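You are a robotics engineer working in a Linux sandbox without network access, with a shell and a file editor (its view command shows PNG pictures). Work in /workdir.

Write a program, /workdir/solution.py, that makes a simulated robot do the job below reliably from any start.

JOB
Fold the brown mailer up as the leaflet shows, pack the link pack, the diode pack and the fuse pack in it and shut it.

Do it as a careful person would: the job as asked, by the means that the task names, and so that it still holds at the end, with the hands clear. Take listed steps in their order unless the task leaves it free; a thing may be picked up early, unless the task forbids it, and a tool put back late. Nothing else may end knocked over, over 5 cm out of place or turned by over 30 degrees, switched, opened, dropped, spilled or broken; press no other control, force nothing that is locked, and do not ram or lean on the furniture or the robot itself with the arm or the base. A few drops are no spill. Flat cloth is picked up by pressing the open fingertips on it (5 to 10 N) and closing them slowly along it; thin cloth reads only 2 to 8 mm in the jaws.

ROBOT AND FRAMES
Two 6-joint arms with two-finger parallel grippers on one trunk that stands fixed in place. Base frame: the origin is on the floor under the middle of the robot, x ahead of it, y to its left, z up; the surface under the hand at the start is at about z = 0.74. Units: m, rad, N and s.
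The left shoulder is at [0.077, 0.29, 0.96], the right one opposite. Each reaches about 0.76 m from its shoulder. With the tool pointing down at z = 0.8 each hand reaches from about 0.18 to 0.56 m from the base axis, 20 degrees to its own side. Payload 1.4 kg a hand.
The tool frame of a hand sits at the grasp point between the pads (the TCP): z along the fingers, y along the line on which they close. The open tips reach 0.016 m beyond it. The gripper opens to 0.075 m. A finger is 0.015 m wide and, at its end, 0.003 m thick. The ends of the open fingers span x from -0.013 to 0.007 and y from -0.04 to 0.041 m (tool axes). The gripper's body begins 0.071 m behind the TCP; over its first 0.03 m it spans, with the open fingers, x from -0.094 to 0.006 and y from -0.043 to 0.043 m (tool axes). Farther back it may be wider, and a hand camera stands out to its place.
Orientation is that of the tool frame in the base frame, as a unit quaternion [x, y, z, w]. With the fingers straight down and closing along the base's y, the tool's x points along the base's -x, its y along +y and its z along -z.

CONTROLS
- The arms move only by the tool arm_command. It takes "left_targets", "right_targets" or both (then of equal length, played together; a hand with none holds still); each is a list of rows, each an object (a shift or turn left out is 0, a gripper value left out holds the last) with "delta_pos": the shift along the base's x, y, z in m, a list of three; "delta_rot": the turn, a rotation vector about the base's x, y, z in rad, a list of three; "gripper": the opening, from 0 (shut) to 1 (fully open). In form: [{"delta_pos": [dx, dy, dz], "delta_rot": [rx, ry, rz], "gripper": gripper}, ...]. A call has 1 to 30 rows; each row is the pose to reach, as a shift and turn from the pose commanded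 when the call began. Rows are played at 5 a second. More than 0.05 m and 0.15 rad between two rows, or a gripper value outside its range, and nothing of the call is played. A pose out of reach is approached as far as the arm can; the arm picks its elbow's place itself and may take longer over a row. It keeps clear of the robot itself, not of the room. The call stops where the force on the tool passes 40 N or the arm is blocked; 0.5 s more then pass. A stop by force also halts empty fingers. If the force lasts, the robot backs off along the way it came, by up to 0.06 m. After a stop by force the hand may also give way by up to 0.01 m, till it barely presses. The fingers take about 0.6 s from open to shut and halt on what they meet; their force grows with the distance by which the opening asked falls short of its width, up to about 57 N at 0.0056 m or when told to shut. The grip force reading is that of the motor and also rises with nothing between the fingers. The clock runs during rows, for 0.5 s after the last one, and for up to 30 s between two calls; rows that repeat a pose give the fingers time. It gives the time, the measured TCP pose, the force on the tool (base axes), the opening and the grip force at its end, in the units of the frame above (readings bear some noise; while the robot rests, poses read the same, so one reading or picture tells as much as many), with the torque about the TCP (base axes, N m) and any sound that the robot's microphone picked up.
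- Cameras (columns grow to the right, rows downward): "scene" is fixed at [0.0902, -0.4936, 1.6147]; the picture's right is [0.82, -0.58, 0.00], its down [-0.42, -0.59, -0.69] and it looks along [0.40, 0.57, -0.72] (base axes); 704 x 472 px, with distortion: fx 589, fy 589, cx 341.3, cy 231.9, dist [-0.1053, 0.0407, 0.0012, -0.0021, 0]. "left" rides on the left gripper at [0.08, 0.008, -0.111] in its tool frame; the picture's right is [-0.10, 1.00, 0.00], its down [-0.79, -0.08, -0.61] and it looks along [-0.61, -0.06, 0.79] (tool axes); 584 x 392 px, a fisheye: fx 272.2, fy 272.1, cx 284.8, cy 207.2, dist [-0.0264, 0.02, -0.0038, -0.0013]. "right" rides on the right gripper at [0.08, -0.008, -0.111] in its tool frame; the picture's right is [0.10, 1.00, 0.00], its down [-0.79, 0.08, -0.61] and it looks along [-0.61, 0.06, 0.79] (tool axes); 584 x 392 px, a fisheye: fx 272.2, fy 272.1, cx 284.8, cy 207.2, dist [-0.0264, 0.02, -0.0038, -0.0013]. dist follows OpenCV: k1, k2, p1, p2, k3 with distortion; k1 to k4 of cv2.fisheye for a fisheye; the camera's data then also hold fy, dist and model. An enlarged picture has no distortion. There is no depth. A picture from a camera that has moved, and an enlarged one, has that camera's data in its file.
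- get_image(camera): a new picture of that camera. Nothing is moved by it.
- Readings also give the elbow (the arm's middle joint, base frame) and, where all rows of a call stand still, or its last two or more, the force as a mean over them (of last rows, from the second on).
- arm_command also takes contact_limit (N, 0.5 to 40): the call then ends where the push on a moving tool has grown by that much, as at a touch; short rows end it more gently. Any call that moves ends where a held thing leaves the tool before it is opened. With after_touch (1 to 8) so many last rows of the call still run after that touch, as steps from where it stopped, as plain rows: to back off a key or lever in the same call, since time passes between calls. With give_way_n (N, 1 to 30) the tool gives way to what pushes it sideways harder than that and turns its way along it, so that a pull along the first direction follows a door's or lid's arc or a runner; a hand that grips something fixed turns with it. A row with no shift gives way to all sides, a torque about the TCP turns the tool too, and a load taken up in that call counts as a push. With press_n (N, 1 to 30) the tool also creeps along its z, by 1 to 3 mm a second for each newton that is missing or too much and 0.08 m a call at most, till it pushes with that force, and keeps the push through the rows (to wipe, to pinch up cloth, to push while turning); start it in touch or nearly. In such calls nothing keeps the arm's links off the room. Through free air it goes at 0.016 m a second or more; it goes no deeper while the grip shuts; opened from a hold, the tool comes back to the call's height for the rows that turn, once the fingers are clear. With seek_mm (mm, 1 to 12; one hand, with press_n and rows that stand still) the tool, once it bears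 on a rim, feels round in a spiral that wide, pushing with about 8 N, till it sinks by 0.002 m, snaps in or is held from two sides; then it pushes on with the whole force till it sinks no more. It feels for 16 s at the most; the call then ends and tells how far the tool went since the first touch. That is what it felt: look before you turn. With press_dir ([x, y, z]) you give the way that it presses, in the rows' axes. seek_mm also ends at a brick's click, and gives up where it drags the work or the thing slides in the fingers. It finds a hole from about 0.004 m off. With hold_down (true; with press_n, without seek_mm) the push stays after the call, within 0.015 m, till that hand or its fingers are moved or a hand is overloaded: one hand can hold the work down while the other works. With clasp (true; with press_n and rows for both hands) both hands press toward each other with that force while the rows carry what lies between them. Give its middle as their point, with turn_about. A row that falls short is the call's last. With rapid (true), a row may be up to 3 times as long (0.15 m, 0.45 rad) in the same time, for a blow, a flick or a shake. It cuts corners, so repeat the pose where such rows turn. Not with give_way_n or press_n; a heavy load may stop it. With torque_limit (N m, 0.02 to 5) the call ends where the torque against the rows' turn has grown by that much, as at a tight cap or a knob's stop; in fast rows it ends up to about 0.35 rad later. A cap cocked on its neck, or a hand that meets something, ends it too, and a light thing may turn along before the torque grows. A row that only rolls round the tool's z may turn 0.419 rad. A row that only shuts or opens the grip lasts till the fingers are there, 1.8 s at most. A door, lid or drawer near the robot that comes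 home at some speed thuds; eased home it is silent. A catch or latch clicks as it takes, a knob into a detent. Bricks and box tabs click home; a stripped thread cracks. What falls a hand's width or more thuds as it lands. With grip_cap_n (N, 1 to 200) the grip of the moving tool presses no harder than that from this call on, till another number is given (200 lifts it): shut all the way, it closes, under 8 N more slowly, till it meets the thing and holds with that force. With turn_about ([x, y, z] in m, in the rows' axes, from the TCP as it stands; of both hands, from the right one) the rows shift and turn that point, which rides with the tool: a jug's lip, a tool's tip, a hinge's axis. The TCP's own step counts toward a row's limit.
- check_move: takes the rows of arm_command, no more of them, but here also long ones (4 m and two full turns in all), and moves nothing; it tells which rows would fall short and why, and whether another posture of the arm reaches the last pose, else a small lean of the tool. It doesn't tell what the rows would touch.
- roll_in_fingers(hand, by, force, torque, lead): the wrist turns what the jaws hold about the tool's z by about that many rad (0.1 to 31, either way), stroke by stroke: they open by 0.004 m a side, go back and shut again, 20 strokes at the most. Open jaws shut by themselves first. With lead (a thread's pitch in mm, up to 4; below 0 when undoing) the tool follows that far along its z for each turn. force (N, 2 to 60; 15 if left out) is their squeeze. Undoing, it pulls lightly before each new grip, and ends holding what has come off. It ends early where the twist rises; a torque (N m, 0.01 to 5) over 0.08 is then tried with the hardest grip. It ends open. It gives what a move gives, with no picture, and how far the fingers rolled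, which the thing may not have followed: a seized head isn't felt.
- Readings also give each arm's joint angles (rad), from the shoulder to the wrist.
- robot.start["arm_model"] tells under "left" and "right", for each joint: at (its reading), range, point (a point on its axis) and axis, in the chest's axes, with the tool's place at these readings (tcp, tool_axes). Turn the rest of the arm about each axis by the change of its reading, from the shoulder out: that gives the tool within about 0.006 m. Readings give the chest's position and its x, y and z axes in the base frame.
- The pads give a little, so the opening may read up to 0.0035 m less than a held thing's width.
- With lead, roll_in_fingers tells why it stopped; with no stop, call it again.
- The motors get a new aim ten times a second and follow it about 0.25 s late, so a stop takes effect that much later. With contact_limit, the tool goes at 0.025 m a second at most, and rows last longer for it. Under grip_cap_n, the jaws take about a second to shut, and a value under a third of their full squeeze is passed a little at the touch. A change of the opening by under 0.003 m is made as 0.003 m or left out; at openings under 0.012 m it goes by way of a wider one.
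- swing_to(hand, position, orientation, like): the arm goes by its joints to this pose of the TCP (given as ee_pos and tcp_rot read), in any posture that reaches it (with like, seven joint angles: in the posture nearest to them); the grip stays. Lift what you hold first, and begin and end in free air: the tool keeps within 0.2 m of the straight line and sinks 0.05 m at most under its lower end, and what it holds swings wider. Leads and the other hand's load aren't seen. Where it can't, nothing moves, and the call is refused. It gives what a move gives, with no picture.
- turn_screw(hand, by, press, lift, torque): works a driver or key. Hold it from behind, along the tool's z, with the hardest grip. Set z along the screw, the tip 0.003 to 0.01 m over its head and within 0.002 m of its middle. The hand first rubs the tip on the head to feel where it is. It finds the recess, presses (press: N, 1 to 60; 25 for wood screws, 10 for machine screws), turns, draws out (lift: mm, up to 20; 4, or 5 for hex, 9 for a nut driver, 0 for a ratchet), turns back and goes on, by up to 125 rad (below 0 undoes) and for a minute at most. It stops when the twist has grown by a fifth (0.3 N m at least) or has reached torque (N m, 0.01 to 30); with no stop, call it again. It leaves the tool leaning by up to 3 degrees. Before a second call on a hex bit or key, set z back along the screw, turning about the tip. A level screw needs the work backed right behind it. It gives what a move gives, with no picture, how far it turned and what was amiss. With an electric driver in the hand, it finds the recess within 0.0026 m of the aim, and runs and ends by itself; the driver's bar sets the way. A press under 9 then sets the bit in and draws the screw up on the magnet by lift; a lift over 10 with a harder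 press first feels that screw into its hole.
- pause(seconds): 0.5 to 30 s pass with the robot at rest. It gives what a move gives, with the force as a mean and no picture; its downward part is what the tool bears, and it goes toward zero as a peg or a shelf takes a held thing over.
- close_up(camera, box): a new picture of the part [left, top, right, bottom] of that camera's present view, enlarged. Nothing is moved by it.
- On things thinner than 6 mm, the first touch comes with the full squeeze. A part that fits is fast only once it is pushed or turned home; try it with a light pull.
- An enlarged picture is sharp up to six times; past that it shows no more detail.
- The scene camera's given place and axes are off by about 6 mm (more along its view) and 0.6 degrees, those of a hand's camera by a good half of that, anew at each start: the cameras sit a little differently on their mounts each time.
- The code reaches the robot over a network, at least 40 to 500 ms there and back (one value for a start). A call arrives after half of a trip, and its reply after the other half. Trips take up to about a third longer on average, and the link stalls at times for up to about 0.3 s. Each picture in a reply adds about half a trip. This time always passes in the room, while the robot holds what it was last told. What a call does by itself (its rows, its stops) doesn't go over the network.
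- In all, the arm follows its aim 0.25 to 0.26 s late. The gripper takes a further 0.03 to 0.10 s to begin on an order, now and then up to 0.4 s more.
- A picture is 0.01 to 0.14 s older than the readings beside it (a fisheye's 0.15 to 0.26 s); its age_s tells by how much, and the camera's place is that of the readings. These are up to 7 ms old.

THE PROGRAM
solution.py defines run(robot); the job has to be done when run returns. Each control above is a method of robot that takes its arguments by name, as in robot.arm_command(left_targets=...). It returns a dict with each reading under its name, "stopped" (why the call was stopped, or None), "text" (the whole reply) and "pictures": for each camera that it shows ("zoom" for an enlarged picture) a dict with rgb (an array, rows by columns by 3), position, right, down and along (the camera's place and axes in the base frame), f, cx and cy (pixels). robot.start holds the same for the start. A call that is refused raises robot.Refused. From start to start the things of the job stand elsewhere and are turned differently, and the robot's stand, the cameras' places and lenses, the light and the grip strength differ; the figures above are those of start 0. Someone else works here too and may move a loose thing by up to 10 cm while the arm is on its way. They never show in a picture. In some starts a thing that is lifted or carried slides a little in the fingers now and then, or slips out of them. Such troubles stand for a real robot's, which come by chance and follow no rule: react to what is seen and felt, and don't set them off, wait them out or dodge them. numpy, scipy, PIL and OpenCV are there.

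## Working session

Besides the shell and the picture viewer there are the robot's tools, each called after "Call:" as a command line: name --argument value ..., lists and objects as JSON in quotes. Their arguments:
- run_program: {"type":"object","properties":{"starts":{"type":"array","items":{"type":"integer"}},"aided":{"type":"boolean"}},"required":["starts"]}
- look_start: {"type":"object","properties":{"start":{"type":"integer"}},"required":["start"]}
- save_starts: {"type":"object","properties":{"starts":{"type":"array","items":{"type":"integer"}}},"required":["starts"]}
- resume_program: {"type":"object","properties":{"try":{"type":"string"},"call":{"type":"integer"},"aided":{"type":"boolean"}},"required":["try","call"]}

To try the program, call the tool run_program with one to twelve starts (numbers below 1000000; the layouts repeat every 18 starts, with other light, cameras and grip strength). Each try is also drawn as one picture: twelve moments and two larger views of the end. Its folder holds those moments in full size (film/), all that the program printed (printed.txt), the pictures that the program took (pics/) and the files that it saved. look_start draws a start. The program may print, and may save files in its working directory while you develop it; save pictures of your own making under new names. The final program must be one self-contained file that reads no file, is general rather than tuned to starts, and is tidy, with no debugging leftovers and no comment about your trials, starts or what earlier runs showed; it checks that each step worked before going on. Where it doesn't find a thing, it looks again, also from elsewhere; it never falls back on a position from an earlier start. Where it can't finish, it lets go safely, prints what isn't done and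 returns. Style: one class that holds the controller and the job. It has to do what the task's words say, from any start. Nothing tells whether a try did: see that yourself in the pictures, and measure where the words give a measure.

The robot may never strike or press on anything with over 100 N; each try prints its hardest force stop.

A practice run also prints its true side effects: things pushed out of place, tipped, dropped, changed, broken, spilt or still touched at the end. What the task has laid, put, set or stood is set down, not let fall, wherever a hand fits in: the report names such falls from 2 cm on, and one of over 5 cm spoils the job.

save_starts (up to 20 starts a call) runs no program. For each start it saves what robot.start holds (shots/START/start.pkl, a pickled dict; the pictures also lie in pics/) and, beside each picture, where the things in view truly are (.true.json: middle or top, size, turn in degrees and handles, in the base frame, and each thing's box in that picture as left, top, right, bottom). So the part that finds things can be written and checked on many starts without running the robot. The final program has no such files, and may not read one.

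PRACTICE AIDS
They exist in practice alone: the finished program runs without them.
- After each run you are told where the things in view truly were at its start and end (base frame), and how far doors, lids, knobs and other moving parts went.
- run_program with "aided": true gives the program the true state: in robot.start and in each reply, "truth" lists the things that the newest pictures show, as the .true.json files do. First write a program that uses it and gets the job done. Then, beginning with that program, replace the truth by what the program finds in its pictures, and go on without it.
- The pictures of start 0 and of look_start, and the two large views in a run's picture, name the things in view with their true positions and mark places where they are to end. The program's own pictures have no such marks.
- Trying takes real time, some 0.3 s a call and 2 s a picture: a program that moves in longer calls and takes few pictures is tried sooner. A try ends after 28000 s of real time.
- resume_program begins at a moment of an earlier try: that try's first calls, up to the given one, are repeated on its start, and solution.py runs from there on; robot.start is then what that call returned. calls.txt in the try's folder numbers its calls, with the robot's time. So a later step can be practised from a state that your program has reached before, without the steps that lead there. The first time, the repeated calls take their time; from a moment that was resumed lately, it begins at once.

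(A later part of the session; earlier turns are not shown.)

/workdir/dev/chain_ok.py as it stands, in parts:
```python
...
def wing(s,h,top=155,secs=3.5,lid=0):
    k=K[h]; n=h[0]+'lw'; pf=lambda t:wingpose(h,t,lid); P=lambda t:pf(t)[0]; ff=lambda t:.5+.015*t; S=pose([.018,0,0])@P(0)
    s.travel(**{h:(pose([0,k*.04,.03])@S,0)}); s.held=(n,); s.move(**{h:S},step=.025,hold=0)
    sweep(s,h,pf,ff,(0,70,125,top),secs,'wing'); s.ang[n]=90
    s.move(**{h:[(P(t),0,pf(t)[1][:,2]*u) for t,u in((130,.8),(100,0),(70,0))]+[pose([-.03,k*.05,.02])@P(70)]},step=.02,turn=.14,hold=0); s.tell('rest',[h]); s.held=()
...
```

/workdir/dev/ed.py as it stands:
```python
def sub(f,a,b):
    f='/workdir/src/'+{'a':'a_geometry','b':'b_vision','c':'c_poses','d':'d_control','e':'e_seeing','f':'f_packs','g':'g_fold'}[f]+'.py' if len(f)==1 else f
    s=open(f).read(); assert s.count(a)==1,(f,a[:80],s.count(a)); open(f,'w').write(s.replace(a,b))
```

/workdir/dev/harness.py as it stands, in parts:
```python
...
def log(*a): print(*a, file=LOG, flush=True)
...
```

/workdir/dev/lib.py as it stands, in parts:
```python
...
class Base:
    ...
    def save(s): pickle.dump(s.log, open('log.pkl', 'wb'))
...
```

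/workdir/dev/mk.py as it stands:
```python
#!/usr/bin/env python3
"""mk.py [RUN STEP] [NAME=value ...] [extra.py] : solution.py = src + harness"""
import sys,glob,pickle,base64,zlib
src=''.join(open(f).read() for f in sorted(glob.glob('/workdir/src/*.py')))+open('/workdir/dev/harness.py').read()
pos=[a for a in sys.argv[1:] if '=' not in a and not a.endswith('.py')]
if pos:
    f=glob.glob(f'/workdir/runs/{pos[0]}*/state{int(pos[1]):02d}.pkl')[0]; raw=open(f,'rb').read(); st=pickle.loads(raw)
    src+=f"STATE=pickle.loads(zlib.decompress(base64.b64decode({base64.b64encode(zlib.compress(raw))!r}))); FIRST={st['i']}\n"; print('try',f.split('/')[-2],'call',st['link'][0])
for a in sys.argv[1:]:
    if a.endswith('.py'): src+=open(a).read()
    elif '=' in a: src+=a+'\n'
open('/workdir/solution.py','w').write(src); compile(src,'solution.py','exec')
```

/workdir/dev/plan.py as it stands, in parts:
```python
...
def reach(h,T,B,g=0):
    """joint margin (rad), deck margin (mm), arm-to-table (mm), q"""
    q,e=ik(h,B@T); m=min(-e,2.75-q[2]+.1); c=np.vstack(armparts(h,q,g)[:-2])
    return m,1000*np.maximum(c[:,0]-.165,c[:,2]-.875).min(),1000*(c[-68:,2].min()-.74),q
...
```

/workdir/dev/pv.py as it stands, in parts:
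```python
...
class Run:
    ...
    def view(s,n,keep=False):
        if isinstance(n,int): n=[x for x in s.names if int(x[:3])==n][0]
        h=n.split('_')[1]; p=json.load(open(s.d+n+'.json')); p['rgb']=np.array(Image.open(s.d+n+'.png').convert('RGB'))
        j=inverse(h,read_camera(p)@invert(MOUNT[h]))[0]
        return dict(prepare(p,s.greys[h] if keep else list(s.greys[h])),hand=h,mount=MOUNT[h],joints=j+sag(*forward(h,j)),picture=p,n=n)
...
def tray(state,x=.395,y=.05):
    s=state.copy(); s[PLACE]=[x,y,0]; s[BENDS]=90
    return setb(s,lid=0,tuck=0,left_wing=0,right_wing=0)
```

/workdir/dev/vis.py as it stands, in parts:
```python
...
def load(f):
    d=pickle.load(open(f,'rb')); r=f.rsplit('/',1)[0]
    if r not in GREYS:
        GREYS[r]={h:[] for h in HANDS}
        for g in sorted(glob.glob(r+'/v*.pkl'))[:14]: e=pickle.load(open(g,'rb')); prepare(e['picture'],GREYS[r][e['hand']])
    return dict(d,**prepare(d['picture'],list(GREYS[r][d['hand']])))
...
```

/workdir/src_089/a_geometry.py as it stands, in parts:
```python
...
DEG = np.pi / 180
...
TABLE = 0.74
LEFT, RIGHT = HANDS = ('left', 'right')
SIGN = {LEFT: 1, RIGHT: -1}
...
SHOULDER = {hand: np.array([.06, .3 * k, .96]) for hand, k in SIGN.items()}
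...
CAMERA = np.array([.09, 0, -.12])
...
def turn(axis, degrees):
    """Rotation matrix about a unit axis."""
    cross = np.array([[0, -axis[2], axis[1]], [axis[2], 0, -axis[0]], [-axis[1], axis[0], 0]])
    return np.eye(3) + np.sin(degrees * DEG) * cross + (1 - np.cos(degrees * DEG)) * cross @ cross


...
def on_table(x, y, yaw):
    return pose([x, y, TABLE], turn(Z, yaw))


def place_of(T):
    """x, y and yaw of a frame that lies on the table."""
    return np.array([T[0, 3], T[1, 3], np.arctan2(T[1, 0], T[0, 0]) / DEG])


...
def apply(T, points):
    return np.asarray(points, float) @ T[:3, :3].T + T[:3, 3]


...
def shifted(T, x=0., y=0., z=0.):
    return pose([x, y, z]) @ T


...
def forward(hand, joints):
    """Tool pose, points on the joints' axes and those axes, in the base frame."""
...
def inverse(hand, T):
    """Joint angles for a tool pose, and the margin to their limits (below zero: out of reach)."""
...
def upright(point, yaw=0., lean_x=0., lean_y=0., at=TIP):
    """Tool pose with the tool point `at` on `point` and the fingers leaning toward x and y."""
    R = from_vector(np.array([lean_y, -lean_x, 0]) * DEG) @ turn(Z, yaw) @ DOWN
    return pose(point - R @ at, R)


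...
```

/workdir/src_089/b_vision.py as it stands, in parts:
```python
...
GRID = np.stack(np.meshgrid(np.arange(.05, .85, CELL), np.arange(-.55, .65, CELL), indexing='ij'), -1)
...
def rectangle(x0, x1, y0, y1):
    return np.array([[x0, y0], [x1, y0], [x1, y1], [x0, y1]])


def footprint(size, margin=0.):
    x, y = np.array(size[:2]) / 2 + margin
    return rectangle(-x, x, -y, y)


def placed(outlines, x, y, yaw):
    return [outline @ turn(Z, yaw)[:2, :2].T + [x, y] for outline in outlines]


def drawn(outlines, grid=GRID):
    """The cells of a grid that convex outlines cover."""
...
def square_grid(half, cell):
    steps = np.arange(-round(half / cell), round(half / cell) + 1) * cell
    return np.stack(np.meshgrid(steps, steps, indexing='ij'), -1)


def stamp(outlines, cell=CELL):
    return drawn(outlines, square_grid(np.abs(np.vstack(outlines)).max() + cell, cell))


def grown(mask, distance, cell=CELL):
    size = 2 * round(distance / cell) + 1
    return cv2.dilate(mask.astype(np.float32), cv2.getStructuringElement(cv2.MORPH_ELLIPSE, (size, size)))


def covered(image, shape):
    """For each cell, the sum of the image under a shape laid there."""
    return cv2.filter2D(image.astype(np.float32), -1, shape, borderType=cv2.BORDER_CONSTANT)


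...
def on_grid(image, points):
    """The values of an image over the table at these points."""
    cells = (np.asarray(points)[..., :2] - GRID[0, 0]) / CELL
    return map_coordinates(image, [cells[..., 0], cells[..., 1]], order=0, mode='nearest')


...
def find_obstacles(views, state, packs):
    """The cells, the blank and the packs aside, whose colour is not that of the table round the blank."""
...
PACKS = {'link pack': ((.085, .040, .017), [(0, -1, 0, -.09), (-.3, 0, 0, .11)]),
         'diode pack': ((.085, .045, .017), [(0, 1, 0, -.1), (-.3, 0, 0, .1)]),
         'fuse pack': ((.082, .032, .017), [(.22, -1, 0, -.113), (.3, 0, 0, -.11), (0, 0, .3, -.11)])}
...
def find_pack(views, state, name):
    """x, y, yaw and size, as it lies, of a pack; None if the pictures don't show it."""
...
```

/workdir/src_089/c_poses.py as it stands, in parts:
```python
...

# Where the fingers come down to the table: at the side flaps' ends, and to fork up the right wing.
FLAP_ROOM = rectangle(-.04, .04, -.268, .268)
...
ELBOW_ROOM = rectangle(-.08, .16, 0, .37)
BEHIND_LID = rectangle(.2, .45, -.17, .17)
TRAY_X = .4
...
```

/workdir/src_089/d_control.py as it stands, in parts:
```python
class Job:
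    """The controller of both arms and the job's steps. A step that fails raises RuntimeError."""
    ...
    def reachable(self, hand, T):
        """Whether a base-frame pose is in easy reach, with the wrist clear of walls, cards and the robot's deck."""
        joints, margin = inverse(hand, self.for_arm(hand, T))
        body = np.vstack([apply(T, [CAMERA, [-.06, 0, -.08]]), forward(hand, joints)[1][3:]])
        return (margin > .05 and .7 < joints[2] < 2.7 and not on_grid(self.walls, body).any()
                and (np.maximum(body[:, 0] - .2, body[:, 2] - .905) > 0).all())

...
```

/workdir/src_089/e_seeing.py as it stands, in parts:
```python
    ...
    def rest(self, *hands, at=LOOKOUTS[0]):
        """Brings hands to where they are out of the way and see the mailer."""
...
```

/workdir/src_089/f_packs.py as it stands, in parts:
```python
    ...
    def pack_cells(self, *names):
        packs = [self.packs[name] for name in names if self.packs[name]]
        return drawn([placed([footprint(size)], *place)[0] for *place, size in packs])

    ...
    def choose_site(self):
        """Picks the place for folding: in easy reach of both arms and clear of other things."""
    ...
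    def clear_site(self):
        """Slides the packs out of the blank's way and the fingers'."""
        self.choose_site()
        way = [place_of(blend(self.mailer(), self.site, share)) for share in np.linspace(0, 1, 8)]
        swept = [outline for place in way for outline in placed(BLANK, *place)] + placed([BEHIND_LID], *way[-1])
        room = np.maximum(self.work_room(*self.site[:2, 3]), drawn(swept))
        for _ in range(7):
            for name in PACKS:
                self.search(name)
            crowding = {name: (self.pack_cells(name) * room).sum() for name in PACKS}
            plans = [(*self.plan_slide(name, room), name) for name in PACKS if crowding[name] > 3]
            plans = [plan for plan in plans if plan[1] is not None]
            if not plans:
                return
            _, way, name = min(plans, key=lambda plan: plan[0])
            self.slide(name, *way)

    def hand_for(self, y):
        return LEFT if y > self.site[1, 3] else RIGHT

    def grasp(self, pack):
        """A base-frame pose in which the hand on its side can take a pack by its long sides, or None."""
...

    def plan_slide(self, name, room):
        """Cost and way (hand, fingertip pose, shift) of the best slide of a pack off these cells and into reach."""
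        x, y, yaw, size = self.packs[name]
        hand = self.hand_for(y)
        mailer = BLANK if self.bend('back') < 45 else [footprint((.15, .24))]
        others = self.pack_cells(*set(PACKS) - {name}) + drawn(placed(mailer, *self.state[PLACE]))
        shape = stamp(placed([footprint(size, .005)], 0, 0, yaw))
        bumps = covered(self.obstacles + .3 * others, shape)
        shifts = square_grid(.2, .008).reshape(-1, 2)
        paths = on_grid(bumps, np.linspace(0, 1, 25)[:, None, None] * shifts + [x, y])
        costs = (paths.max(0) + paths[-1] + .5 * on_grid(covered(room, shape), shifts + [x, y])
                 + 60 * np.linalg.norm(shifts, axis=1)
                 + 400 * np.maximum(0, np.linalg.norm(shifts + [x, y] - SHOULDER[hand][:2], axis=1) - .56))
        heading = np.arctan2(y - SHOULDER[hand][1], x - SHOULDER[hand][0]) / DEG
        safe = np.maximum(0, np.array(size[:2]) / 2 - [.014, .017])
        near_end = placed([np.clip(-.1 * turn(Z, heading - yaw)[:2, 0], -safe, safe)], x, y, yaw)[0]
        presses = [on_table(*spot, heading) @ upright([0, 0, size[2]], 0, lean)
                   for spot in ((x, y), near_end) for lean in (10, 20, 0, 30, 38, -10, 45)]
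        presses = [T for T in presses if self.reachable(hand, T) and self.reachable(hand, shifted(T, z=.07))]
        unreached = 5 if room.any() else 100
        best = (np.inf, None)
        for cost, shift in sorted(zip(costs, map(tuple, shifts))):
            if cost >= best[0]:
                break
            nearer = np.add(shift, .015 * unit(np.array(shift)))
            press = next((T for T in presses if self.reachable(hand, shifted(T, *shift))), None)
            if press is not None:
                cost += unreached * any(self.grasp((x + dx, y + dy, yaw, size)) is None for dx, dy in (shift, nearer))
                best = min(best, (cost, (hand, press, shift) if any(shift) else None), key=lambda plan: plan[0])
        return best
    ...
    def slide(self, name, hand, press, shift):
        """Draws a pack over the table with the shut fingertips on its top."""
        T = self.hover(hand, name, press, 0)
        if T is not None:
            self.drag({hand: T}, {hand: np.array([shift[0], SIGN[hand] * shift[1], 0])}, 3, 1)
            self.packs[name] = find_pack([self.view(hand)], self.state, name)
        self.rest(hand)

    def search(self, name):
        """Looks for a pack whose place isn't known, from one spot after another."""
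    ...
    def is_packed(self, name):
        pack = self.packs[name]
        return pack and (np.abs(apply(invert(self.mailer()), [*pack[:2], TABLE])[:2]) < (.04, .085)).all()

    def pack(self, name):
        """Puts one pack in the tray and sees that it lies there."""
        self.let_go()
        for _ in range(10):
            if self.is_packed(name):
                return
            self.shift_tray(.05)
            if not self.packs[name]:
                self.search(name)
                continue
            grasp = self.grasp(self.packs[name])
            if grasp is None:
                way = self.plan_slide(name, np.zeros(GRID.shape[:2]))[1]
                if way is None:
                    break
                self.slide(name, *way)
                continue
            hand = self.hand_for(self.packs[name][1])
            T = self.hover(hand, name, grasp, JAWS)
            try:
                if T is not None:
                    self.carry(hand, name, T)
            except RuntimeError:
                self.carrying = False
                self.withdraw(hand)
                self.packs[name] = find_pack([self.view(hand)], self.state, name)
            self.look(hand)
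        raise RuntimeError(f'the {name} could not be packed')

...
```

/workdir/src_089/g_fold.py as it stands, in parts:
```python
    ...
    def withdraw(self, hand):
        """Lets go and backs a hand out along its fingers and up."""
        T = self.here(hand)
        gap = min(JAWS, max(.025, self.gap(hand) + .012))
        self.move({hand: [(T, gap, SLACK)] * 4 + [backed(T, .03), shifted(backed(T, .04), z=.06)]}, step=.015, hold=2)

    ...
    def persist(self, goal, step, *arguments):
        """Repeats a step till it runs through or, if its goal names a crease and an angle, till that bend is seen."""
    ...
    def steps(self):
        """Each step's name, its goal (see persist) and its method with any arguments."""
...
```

View /tmp/m2.png

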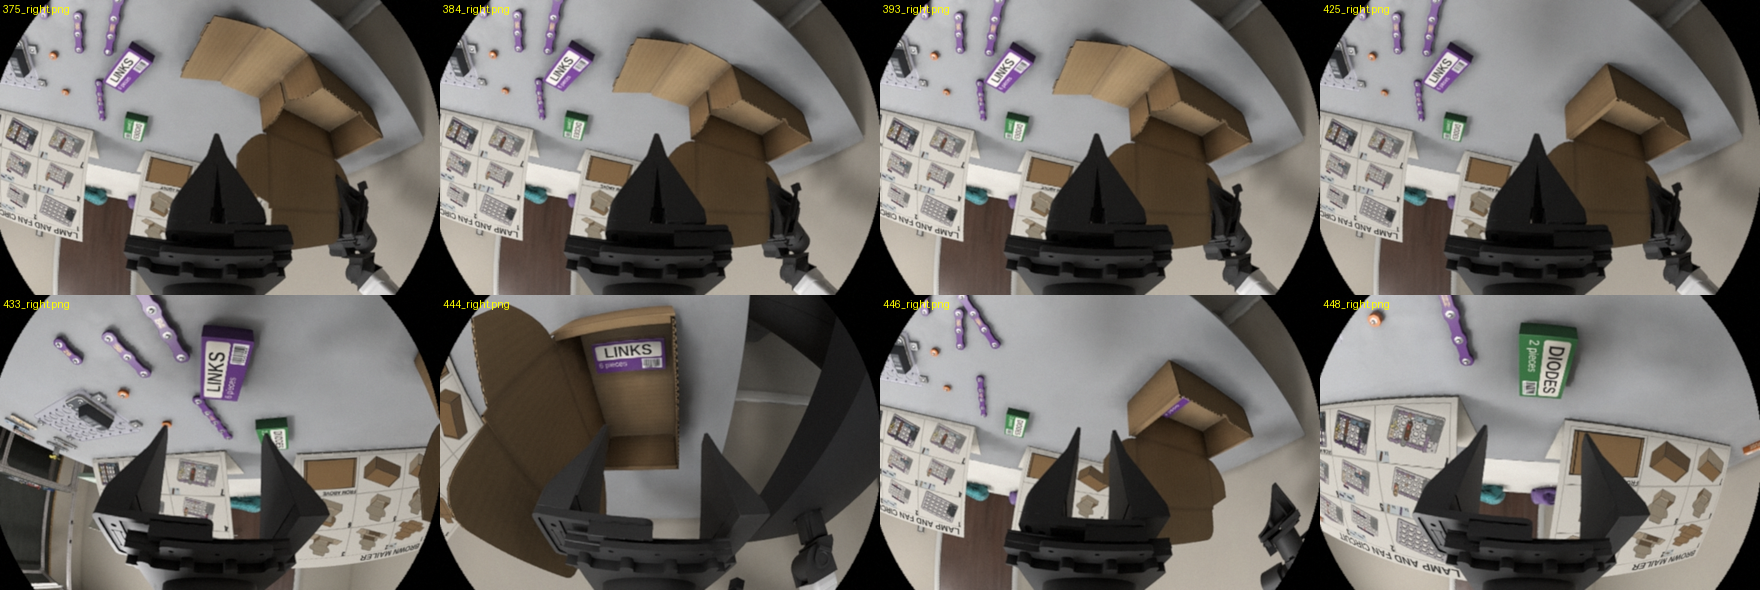

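```bash
cd /workdir && cat dev/vis.py | head -20; sed -n 160,186p src/a_geometry.py; sed -n 116,158p src/a_geometry.py; grep -n "^CELL" src/*.py; ls runs/08[0-3]*/state14.pkl | wc -l
cat > /tmp/t21.py <<'E'
exec(open('/workdir/dev/pv.py').read())
exec(''.join(open(f).read() for f in sorted(glob.glob('/workdir/src/*.py'))))
r=Run('089_start164'); j=Job.__new__(Job); j.state=r.state
j.packs={n:find_pack(r.sv,r.state,n) for n in PACKS}; print(j.packs)
j.obstacles=find_obstacles(r.sv,r.state,[p for p in j.packs.values() if p]).astype(np.float32)
j.walls=grown(cv2.erode(j.obstacles*(GRID[...,0]>.25),np.ones((11,11))),.06)
j.choose_site(); print(place_of(j.site))
j.packs['link pack']=find_pack([r.view(433)],r.state,'link pack'); j.packs['diode pack']=find_pack([r.view(448)],r.state,'diode pack'); print(j.packs)
j.state=tray(r.state,.397,.087)
pickle.dump(j.__dict__,open('/tmp/j164.pkl','wb'))
im=np.dstack([j.obstacles,j.walls*.5,j.pack_cells(*PACKS)])[::-1,::-1]
Image.fromarray((im*255).astype(np.uint8)).resize((900,600),0).save('/tmp/m3.png')
E
python3 /tmp/t21.py
```

```text
import sys,glob,pickle,time
exec(open('/workdir/src/a_geometry.py').read()); exec(open('/workdir/src/b_vision.py').read())
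from PIL import Image
np.set_printoptions(precision=4,suppress=True,linewidth=200)
def load(f):
    d=pickle.load(open(f,'rb')); r=f.rsplit('/',1)[0]
    if r not in GREYS:
        GREYS[r]={h:[] for h in HANDS}
        for g in sorted(glob.glob(r+'/v*.pkl'))[:14]: e=pickle.load(open(g,'rb')); prepare(e['picture'],GREYS[r][e['hand']])
    return dict(d,**prepare(d['picture'],list(GREYS[r][d['hand']])))
GREYS={}
def truth(views,name='brown mailer'):
    for v in views[::-1]:
        for t in v['truth'] or []:
            if t['name']==name: return t
def tplace(views): t=truth(views); return np.array([*t['centre'][:2],t['yaw']+90])
def draw(view,state,reach=3,scale=1):
    cam=camera_of(view,state)[0]; base=on_table(*state[PLACE]); F={n:base@f for n,f in panel_frames(dict(zip(CREASES,state[BENDS]))).items()}
    P,A,O=silhouette(F,cam[:3,3]); out,_,found,seen=find_edges(view,cam,P,A,reach); im=cv2.resize(view['picture']['rgb'],None,fx=scale,fy=scale,interpolation=cv2.INTER_CUBIC)
    for u,o,f,s in zip((project(view['lens'],cam,P)+.5)*scale-.5,out,found,seen): cv2.circle(im,tuple(np.round(u).astype(int).tolist()),1,(80,80,255) if not s else (0,255,0) if f and abs(o)<2 else (255,0,0),-1)
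    return shifted(T, max(0, np.minimum(.1665 - roots[:, 0], .9 - roots[:, 2]).max()))


def finger_tip(side, gap):
    """The tip of one finger in the tool frame."""
    return TIP + side * gap / 2 * Y


def upright(point, yaw=0., lean_x=0., lean_y=0., at=TIP):
    """Tool pose with the tool point `at` on `point` and the fingers leaning toward x and y."""
    R = from_vector(np.array([lean_y, -lean_x, 0]) * DEG) @ turn(Z, yaw) @ DOWN
    return pose(point - R @ at, R)


def astride(point, lean_x, lean_y, at=TIP):
    """Like upright, with the jaws closing square to x."""
    R = turn(X, lean_y) @ turn(Y, -lean_x) @ DOWN
    return pose(point - R @ at, R)


def face_grip(frame, x, y, heading):
    """Tool pose that holds a panel by its faces, with the tips at x, y of the flat blank."""
    along = turn(Z, heading) @ X
    R = np.c_[np.cross(-Z, along), -Z, along]
    return frame @ pose([x, y, CARD / 2] - R @ TIP, R)




def inverse(hand, T):
    """Joint angles for a tool pose, and the margin to their limits (below zero: out of reach)."""
    k = SIGN[hand]
    wrist = apply(T, WRIST) - SHOULDER[hand]
    azimuth = np.arctan2(wrist[1], wrist[0])
    R = turn(Z, -azimuth / DEG) @ T[:3, :3] @ DOWN
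    pitch = np.arctan2(R[0, 2], R[2, 2])
    out, up = np.hypot(wrist[0], wrist[1]) + .074 * np.sin(pitch) - .02, wrist[2] + .074 * np.cos(pitch)
    upper, lower = .264, np.hypot(.245, .06)
    stretch = (out ** 2 + up ** 2 - upper ** 2 - lower ** 2) / (2 * upper * lower)
    bend = np.arccos(np.clip(stretch, -1, 1))
    shoulder = np.arctan2(out, up) - np.arctan2(lower * np.sin(bend), upper + lower * np.cos(bend))
    elbow = bend + np.arctan2(.06, .245)
    joints = np.array([-k * azimuth, shoulder, elbow, pitch - shoulder - elbow + np.pi,
                       np.pi / 2 - k * np.arcsin(np.clip(R[1, 2], -1, 1)), k * np.arctan2(R[1, 0], R[1, 1])])
    return np.clip(joints, LOWEST, HIGHEST), min((joints - LOWEST).min(), (HIGHEST - joints).min(), 1 - stretch)


def nearest_joints(hand, T):
    """Joint angles for a tool pose; where the wrist is at a limit, the tool leans and the fingertips keep their place."""
    joints, margin = inverse(hand, T)
    for _ in range(5 if margin < .05 else 0):
        joints = np.clip(joints, LOWEST + .05, HIGHEST - .05)
        near, points, axes = forward(hand, joints)
        levers = np.cross(axes, apply(near, TIP) - points)[:3]
        joints[:3] += np.linalg.solve(levers @ levers.T + 1e-4 * np.eye(3), levers @ (T - near)[:3] @ np.r_[TIP, 1])
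    return joints


def sag(T, points, axes):
    """How far the arm's own weight bends each joint."""
    masses = [(1.2, (points[1] + points[2]) / 2, 2), (1., (points[2] + points[3]) / 2, 3), (.4, points[3], 3),
              (.4, points[4], 4), (.35, points[5], 5), (.5, apply(T, [-.044, 0, -.09]), 6)]
    torque = np.zeros(6)
    for mass, centre, carriers in masses:
        torque[:carriers] -= 9.81 * mass * np.cross(axes, centre - points)[:carriers, 2]
    return SAG * torque


def off_deck(T, gap):
    """A pose, moved ahead as far as it takes to keep the fingers' roots off the robot's deck."""
src/b_vision.py:196:CELL = .004
46
{'link pack': [np.float64(0.43400000000000033), np.float64(-0.18099999999999972), -24, (0.085, 0.04, 0.017)], 'diode pack': [np.float64(0.6350000000000006), np.float64(-0.1659999999999997), -3, (0.085, 0.045, 0.017)], 'fuse pack': [np.float64(0.7040000000000006), np.float64(0.3695000000000008), -6, (0.082, 0.032, 0.017)]}
[0.364 0.09  0.   ]
{'link pack': [np.float64(0.44400000000000034), np.float64(-0.21999999999999975), -27, (0.085, 0.04, 0.017)], 'diode pack': [np.float64(0.6045000000000005), np.float64(-0.18849999999999972), 0, (0.085, 0.045, 0.017)], 'fuse pack': [np.float64(0.7040000000000006), np.float64(0.3695000000000008), -6, (0.082, 0.032, 0.017)]}
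```

View /tmp/m3.png

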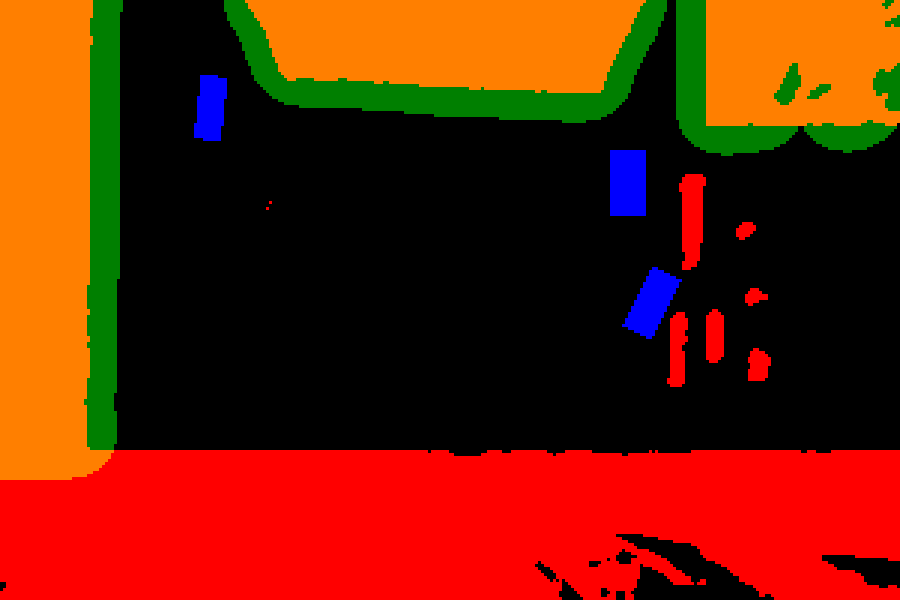

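```bash
cd /workdir && cat > /tmp/t22.py <<'E'
import glob,pickle
exec(''.join(open(f).read() for f in sorted(glob.glob('/workdir/src/*.py'))))
np.set_printoptions(precision=3,suppress=True,linewidth=200)
j=Job.__new__(Job); j.__dict__.update(pickle.load(open('/tmp/j164.pkl','rb')))
for yaw in (0,60,90,-60,-90,110,-110):
    out=[]
    for lean in (30,38,45,52,60,66,72):
        ok=[]
        for r in np.arange(.5,.82,.004):
            T=on_table(.06+r,.3,0)@upright([0,0,.017],yaw,lean); q,m=inverse(LEFT,T)
            if m>.05 and .7<q[2]<2.7: ok.append(r)
        low=apply(T,[CAMERA,[-.094,.043,-.071],[-.094,-.043,-.071],[.006,.043,-.071],[.006,-.043,-.071]])[:,2]-TABLE
        pts=forward(LEFT,inverse(LEFT,on_table(.06+(ok[-1] if ok else .7),.3,0)@upright([0,0,.017],yaw,lean))[0])[1]
        out.append(f"{lean}:{ok[0]:.2f}-{ok[-1]:.3f} c{1000*low[0]:.0f} b{1000*low[1:].min():.0f} w{1000*(pts[3:,2].min()-TABLE):.0f}" if ok else f'{lean}:-')
    print(yaw,' | '.join(out))
for r in np.arange(.6,.75,.01):
    if j.grasp((.06+r,.3,0,None)) is None: print('grasp till',r-.01); break
E
python3 /tmp/t22.py; python3 - <<'E'
import pickle,glob,numpy as np,re
seen={}
for f in sorted(glob.glob('/workdir/runs/08[0-3]*/state14.pkl')):
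    n=int(f.split('start')[1].split('/')[0]); J=pickle.load(open(f,'rb'))['job']
    seen[n%18]={k:round(float(np.hypot(p[0]-.06,p[1]-(.3 if p[1]>J['site'][1,3] else -.3))),2) for k,p in J['packs'].items() if p}
for k in sorted(seen): print(k,seen[k])
E
```

```text
0 30:0.50-0.608 c90 b90 w167 | 38:0.50-0.644 c69 b82 w160 | 45:0.50-0.668 c50 b75 w153 | 52:0.50-0.696 c31 b67 w143 | 60:0.50-0.720 c8 b56 w129 | 66:0.50-0.732 c-9 b48 w118 | 72:0.50-0.744 c-26 b39 w105
60 30:0.50-0.628 c113 b72 w155 | 38:0.50-0.660 c97 b61 w147 | 45:0.50-0.684 c82 b50 w137 | 52:0.50-0.708 c66 b39 w125 | 60:0.50-0.728 c46 b26 w110 | 66:0.50-0.740 c32 b16 w97 | 72:0.50-0.744 c17 b6 w84
90 30:0.50-0.648 c135 b71 w144 | 38:0.50-0.676 c124 b59 w133 | 45:0.50-0.700 c113 b48 w121 | 52:0.50-0.720 c101 b37 w107 | 60:0.50-0.736 c85 b23 w90 | 66:0.50-0.744 c72 b13 w77 | 72:0.50-0.748 c59 b3 w62
-60 30:0.50-0.628 c113 b72 w155 | 38:0.50-0.660 c97 b61 w147 | 45:0.50-0.684 c82 b50 w137 | 52:0.50-0.708 c66 b39 w125 | 60:0.50-0.728 c46 b26 w110 | 66:0.50-0.740 c32 b16 w97 | 72:0.50-0.744 c17 b6 w84
-90 30:0.50-0.648 c135 b71 w144 | 38:0.50-0.676 c124 b59 w133 | 45:0.50-0.700 c113 b48 w121 | 52:0.50-0.720 c101 b37 w107 | 60:0.50-0.736 c85 b23 w90 | 66:0.50-0.744 c72 b13 w77 | 72:0.50-0.748 c59 b3 w62
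110 30:0.50-0.660 c150 b56 w137 | 38:0.50-0.688 c143 b41 w123 | 45:0.50-0.712 c135 b27 w110 | 52:0.50-0.728 c125 b13 w95 | 60:0.50-0.740 c111 b-3 w77 | 66:0.50-0.748 c100 b-14 w63 | 72:0.51-0.748 c88 b-25 w48
-110 30:0.50-0.660 c150 b56 w137 | 38:0.50-0.688 c143 b41 w123 | 45:0.50-0.712 c135 b27 w110 | 52:0.50-0.728 c125 b13 w95 | 60:0.50-0.740 c111 b-3 w77 | 66:0.50-0.748 c100 b-14 w63 | 72:0.51-0.748 c88 b-25 w48
grasp till 0.62
0 {'link pack': 0.44, 'diode pack': 0.55, 'fuse pack': 0.49}
1 {'link pack': 0.51, 'diode pack': 0.45, 'fuse pack': 0.44}
2 {'link pack': 0.4, 'diode pack': 0.56, 'fuse pack': 0.65}
3 {'link pack': 0.23, 'diode pack': 0.55, 'fuse pack': 0.46}
4 {'link pack': 0.32, 'diode pack': 0.45, 'fuse pack': 0.4}
5 {'link pack': 0.36, 'diode pack': 0.54, 'fuse pack': 0.51}
6 {'link pack': 0.56, 'diode pack': 0.43, 'fuse pack': 0.51}
7 {'link pack': 0.46, 'diode pack': 0.56, 'fuse pack': 0.61}
8 {'link pack': 0.34, 'diode pack': 0.5, 'fuse pack': 0.45}
9 {'link pack': 0.44, 'diode pack': 0.57, 'fuse pack': 0.48}
10 {'link pack': 0.33, 'diode pack': 0.45, 'fuse pack': 0.44}
11 {'link pack': 0.62, 'diode pack': 0.51, 'fuse pack': 0.64}
12 {'link pack': 0.25, 'diode pack': 0.42, 'fuse pack': 0.5}
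13 {'link pack': 0.46, 'diode pack': 0.56, 'fuse pack': 0.58}
14 {'link pack': 0.51, 'diode pack': 0.64, 'fuse pack': 0.53}
15 {'link pack': 0.41, 'diode pack': 0.51, 'fuse pack': 0.45}
16 {'link pack': 0.27, 'diode pack': 0.41, 'fuse pack': 0.55}
17 {'link pack': 0.26, 'diode pack': 0.44, 'fuse pack': 0.6}
```

```bash
cd /workdir && python3 - <<'E'
exec(open('/workdir/dev/ed.py').read())
sub('c', "BEHIND_LID = ", "FINGER_ROOM = rectangle(-.018, .018, -.046, .046)\nBEHIND_LID = ")
sub('c', "# Where the fingers come down to the table: at the side flaps' ends, and to fork up the right wing.", "# The room that the work takes on the table: about the blank and, for the open fingers, about a pack.")
sub('f', "plans = [(*self.plan_slide(name, room), name)", "plans = [(*self.plan_slide(name, room, 5), name)")
sub('f', '''    def plan_slide(self, name, room):
        """Cost and way (hand, fingertip pose, shift) of the best slide of a pack off these cells and into reach."""
''', '''    def is_hemmed_in(self, pack):
        """Whether the open fingers would come down on something beside a pack."""
        return (drawn(placed([FINGER_ROOM], *pack[:3])) * self.obstacles).sum() > 2

    def presses(self, pack):
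        """The base-frame poses, best first, in which the shut fingertips reach a pack's top."""
        x, y, yaw, size = pack
        hand = self.hand_for(y)
        heading = np.arctan2(y - SHOULDER[hand][1], x - SHOULDER[hand][0]) / DEG
        safe = np.maximum(0, np.array(size[:2]) / 2 - [.014, .017])
        near_end = placed([np.clip(-.1 * turn(Z, heading - yaw)[:2, 0], -safe, safe)], x, y, yaw)[0]

        def in_reach(turns):
            poses = [on_table(*spot, heading) @ upright([0, 0, size[2]], *turned)
                     for spot in ((x, y), near_end) for turned in turns]
            return [T for T in poses if self.reachable(hand, T) and self.reachable(hand, shifted(T, z=.07))]

        # With its camera turned aside, the hand can lean more and so reaches further.
        return (in_reach([(0, lean) for lean in (10, 20, 0, 30, 38, -10, 45)])
                or in_reach([(SIGN[hand] * aside, lean) for lean in (45, 52, 60) for aside in (-90, 90)]))

    def plan_slide(self, name, room, unreached):
        """Cost and way (hand, fingertip pose, shift) of the best slide of a pack off these cells.

        unreached is the cost of leaving the pack where it cannot be grasped.
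        """
''')
sub('f', '''        heading = np.arctan2(y - SHOULDER[hand][1], x - SHOULDER[hand][0]) / DEG
        safe = np.maximum(0, np.array(size[:2]) / 2 - [.014, .017])
        near_end = placed([np.clip(-.1 * turn(Z, heading - yaw)[:2, 0], -safe, safe)], x, y, yaw)[0]
        presses = [on_table(*spot, heading) @ upright([0, 0, size[2]], 0, lean)
                   for spot in ((x, y), near_end) for lean in (10, 20, 0, 30, 38, -10, 45)]
        presses = [T for T in presses if self.reachable(hand, T) and self.reachable(hand, shifted(T, z=.07))]
        unreached = 5 if room.any() else 100
        best = (np.inf, None)
''', '''        presses, best = self.presses(self.packs[name]), (np.inf, None)
''')
sub('f', '''        for _ in range(10):
            if self.is_packed(name):''', '''        for trial in range(10):
            if self.is_packed(name):''')
sub('f', '''            if grasp is None:
                way = self.plan_slide(name, np.zeros(GRID.shape[:2]))[1]
                if way is None:
                    break
                self.slide(name, *way)
                continue
''', '''            if grasp is None or (trial < 5 and self.is_hemmed_in(self.packs[name])):
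                way = self.plan_slide(name, grown(self.obstacles, .028), 100)[1]
                if way is not None:
                    self.slide(name, *way)
                    continue
            if grasp is None:
                break
''')
E
cat > /tmp/t23.py <<'E'
import glob,pickle,time
exec(''.join(open(f).read() for f in sorted(glob.glob('/workdir/src/*.py'))))
np.set_printoptions(precision=3,suppress=True,linewidth=200)
def test(tag,d,names=PACKS):
    j=Job.__new__(Job); j.__dict__.update(d); j.packs=dict(j.packs)
    for n in names:
        p=j.packs[n]
        if not p: continue
        txt=''
        for k in range(3):
            p=j.packs[n]; g=j.grasp(p); h=(drawn(placed([FINGER_ROOM],*p[:3]))*j.obstacles).sum()
            if g is not None and not j.is_hemmed_in(p): break
            t=time.time(); c,way=j.plan_slide(n,grown(j.obstacles,.028),100)
            txt+=f" [{np.array(p[:3])} g{g is not None} h{h:.0f} -> c{c:.0f} {way and np.array(way[2])} lean {way and round(np.arccos(-way[1][2,2])/DEG)} {time.time()-t:.1f}s]"
            if not way: break
            j.packs[n]=[p[0]+way[2][0],p[1]+way[2][1],*p[2:]]
        if txt: print(tag,n[:4],txt)
        j.packs[n]=None
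d=pickle.load(open('/tmp/j164.pkl','rb')); d['site']=on_table(.4,.09,0); test('164',d)
d['packs']['fuse pack'][:3]=[.793,.395,-11]; test('164far',d,['fuse pack'])
for f in sorted(glob.glob('/workdir/runs/08[23]*/state14.pkl'),key=lambda f:int(f.split('start')[1].split('/')[0])%18):
    n=int(f.split('start')[1].split('/')[0]); test(f'L{n%18} {n}',pickle.load(open(f,'rb'))['job'])
E
python3 /tmp/t23.py
```

```text
164 link  [[  0.444  -0.22  -27.   ] gTrue h24 -> c2 [0.    0.032] lean 10 0.0s]
164 fuse  [[ 0.704  0.37  -6.   ] gFalse h0 -> c5 [-0.088 -0.008] lean 45 0.0s]
164far fuse  [[  0.793   0.395 -11.   ] gFalse h0 -> c11 [-0.176 -0.04 ] lean 60 0.0s]
L1 127 link  [[ 0.571 -0.303 57.   ] gFalse h0 -> c0 [0.    0.008] lean 20 0.0s]
L1 127 fuse  [[  0.495   0.264 -60.   ] gFalse h0 -> c0 [ 0.    -0.008] lean 10 0.0s]
L2 128 link  [[  0.454  -0.229 -24.   ] gTrue h15 -> c6 [-0.008  0.04 ] lean 10 0.0s]
L2 128 fuse  [[ 0.707  0.368 -6.   ] gFalse h0 -> c6 [-0.088 -0.032] lean 45 0.0s]
L3 129 link  [[  0.276  -0.219 -30.   ] gFalse h0 -> c3 [0.056 0.   ] lean 10 0.0s]
L3 129 fuse  [[  0.515   0.348 -60.   ] gFalse h0 -> c2 [ 0.   -0.04] lean 10 0.0s]
L5 131 link  [[ 0.417 -0.225 27.   ] gTrue h14 -> c3 [-0.008  0.032] lean 10 0.0s]
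L5 131 fuse  [[ 0.571  0.363 45.   ] gFalse h0 -> c1 [0.    0.016] lean 20 0.0s]
L6 132 link  [[ 0.609 -0.173  9.   ] gTrue h17 -> c2 [-0.016  0.032] lean 30 0.0s]
L6 132 diod  [[ 0.474 -0.186 39.   ] gTrue h24 -> c2 [0.008 0.04 ] lean 10 0.0s]
L6 114 link  [[ 0.598 -0.175  9.   ] gTrue h26 -> c2 [-0.008  0.024] lean 20 0.0s]
L6 114 diod  [[ 0.477 -0.186 39.   ] gTrue h19 -> c2 [0.008 0.04 ] lean 10 0.0s]
L7 115 link  [[  0.501  -0.174 -21.   ] gTrue h15 -> c14 [0.024 0.016] lean 10 0.3s]
L7 115 diod  [[ 0.639 -0.177 -6.   ] gTrue h41 -> c3 [-0.04   0.032] lean 30 0.0s]
L7 133 link  [[  0.503  -0.17  -18.   ] gTrue h10 -> c11 [0.008 0.016] lean 10 0.2s]
L7 133 diod  [[ 0.603 -0.175 -9.   ] gTrue h28 -> c4 [-0.008  0.032] lean 30 0.0s]
L8 116 fuse  [[ 0.513  0.257 63.   ] gFalse h0 -> c3 [-0.008 -0.056] lean 10 0.1s]
L11 119 link  [[  0.678  -0.253 -12.   ] gFalse h0 -> c15 [-0.072  0.072] lean 38 0.0s]
L11 119 fuse  [[ 0.701  0.288 24.   ] gFalse h0 -> c5 [-0.08   0.008] lean 45 0.0s]
L12 120 link  [[ 0.279 -0.211  3.   ] gFalse h15 -> c5 [0.072 0.024] lean 10 0.0s]
L12 120 fuse  [[ 0.555  0.323 57.   ] gFalse h0 -> c3 [0.    0.048] lean 10 0.1s]
L12 138 link  [[ 0.293 -0.213  3.   ] gFalse h31 -> c4 [0.056 0.032] lean 0 0.0s]
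L12 138 fuse  [[ 0.555  0.323 57.   ] gFalse h0 -> c3 [0.    0.048] lean 10 0.1s]
L14 122 diod  [[  0.691  -0.202 -90.   ] gFalse h0 -> c8 [-0.128  0.   ] lean 45 0.0s]
L14 122 fuse  [[  0.59    0.294 -78.   ] gFalse h0 -> c0 [-0.008  0.   ] lean 20 0.0s]
L16 124 link  [[  0.325  -0.272 -15.   ] gFalse h0 -> c1 [0.024 0.   ] lean 10 0.0s]
L17 143 fuse  [[  0.662   0.281 -60.   ] gFalse h0 -> c3 [-0.048 -0.024] lean 38 0.0s]
L17 125 fuse  [[  0.662   0.281 -63.   ] gFalse h0 -> c3 [-0.048 -0.024] lean 38 0.0s]
```

```bash
cd /workdir && python3 - <<'E'
exec(open('/workdir/dev/ed.py').read())
sub('f', '''        def in_reach(turns):
            poses = [on_table(*spot, heading) @ upright([0, 0, size[2]], *turned)
                     for spot in ((x, y), near_end) for turned in turns]
''', '''        def in_reach(spots, turns):
            poses = [on_table(*spot, heading) @ upright([0, 0, size[2]], *turned) for spot in spots for turned in turns]
''')
sub('f', '''        return (in_reach([(0, lean) for lean in (10, 20, 0, 30, 38, -10, 45)])
                or in_reach([(SIGN[hand] * aside, lean) for lean in (45, 52, 60) for aside in (-90, 90)]))
''', '''        return (in_reach([(x, y), near_end], [(0, lean) for lean in (10, 20, 0, 30, 38, -10, 45)])
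                or in_reach([near_end], [(SIGN[hand] * aside, lean) for lean in (45, 52, 60) for aside in (-90, 90)]))
''')
E
python3 /tmp/t23.py | head -3
cat > dev/x90.py <<'E'
def MAIN(j):
    for name, *call in j.steps(): j.persist(*call)
    j.choose_site()
    far = [n for n in PACKS if j.packs[n] and np.linalg.norm(np.subtract(j.packs[n][:2], SHOULDER[j.hand_for(j.packs[n][1])][:2])) > .6]
    for n in far[-2:]:
        x, y, yaw, size = j.packs[n]; hand = j.hand_for(y); S = SHOULDER[hand][:2]
        bumps = covered(j.obstacles + j.pack_cells(*set(PACKS) - {n}), stamp(placed([footprint(size, .012)], 0, 0, yaw)))
        heading = np.arctan2(y - S[1], x - S[0]) / DEG
        safe = np.maximum(0, np.array(size[:2]) / 2 - [.014, .017])
        near_end = placed([np.clip(-.1 * turn(Z, heading - yaw)[:2, 0], -safe, safe)], x, y, yaw)[0]
        best = None
        for aside in (-90, 90):
            T = on_table(*near_end, heading) @ upright([0, 0, size[2]], SIGN[hand] * aside, 60)
            for s in square_grid(.1, .01).reshape(-1, 2):
                r = np.linalg.norm(s + [x, y] - S)
                if np.linalg.norm(s) < .101 and r < .742 and on_grid(bumps, np.linspace(.2, 1, 10)[:, None] * s + [x, y]).max() < 1 and (not best or r > best[0] + .002) and j.reachable(hand, T) and j.reachable(hand, shifted(T, *s)): best = (r, T, s)
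        log('OUT', n, best and (best[0], best[2]))
        try:
            if best: j.slide(n, hand, best[1], best[2])
            for k in range(4):
                j.search(n)
                if j.grasp(j.packs[n]) is not None: break
                c, way = j.plan_slide(n, grown(j.obstacles, .028), 100); log('PLAN', c, way and (way[2], round(np.arccos(-way[1][2, 2]) / DEG), np.round(apply(way[1], CAMERA), 3)))
                if not way: break
                j.slide(n, *way)
        except RuntimeError as e: log('ERROR', e); j.withdraw(hand); j.rest(hand)
E
python3 dev/mk.py LAST=0 dev/x90.py
```

```text
164 link  [[  0.444  -0.22  -27.   ] gTrue h24 -> c2 [0.    0.032] lean 10 0.0s]
164 fuse  [[ 0.704  0.37  -6.   ] gFalse h0 -> c5 [-0.088 -0.008] lean 45 0.0s]
164far fuse  [[  0.793   0.395 -11.   ] gFalse h0 -> c11 [-0.176 -0.04 ] lean 52 0.0s]
```

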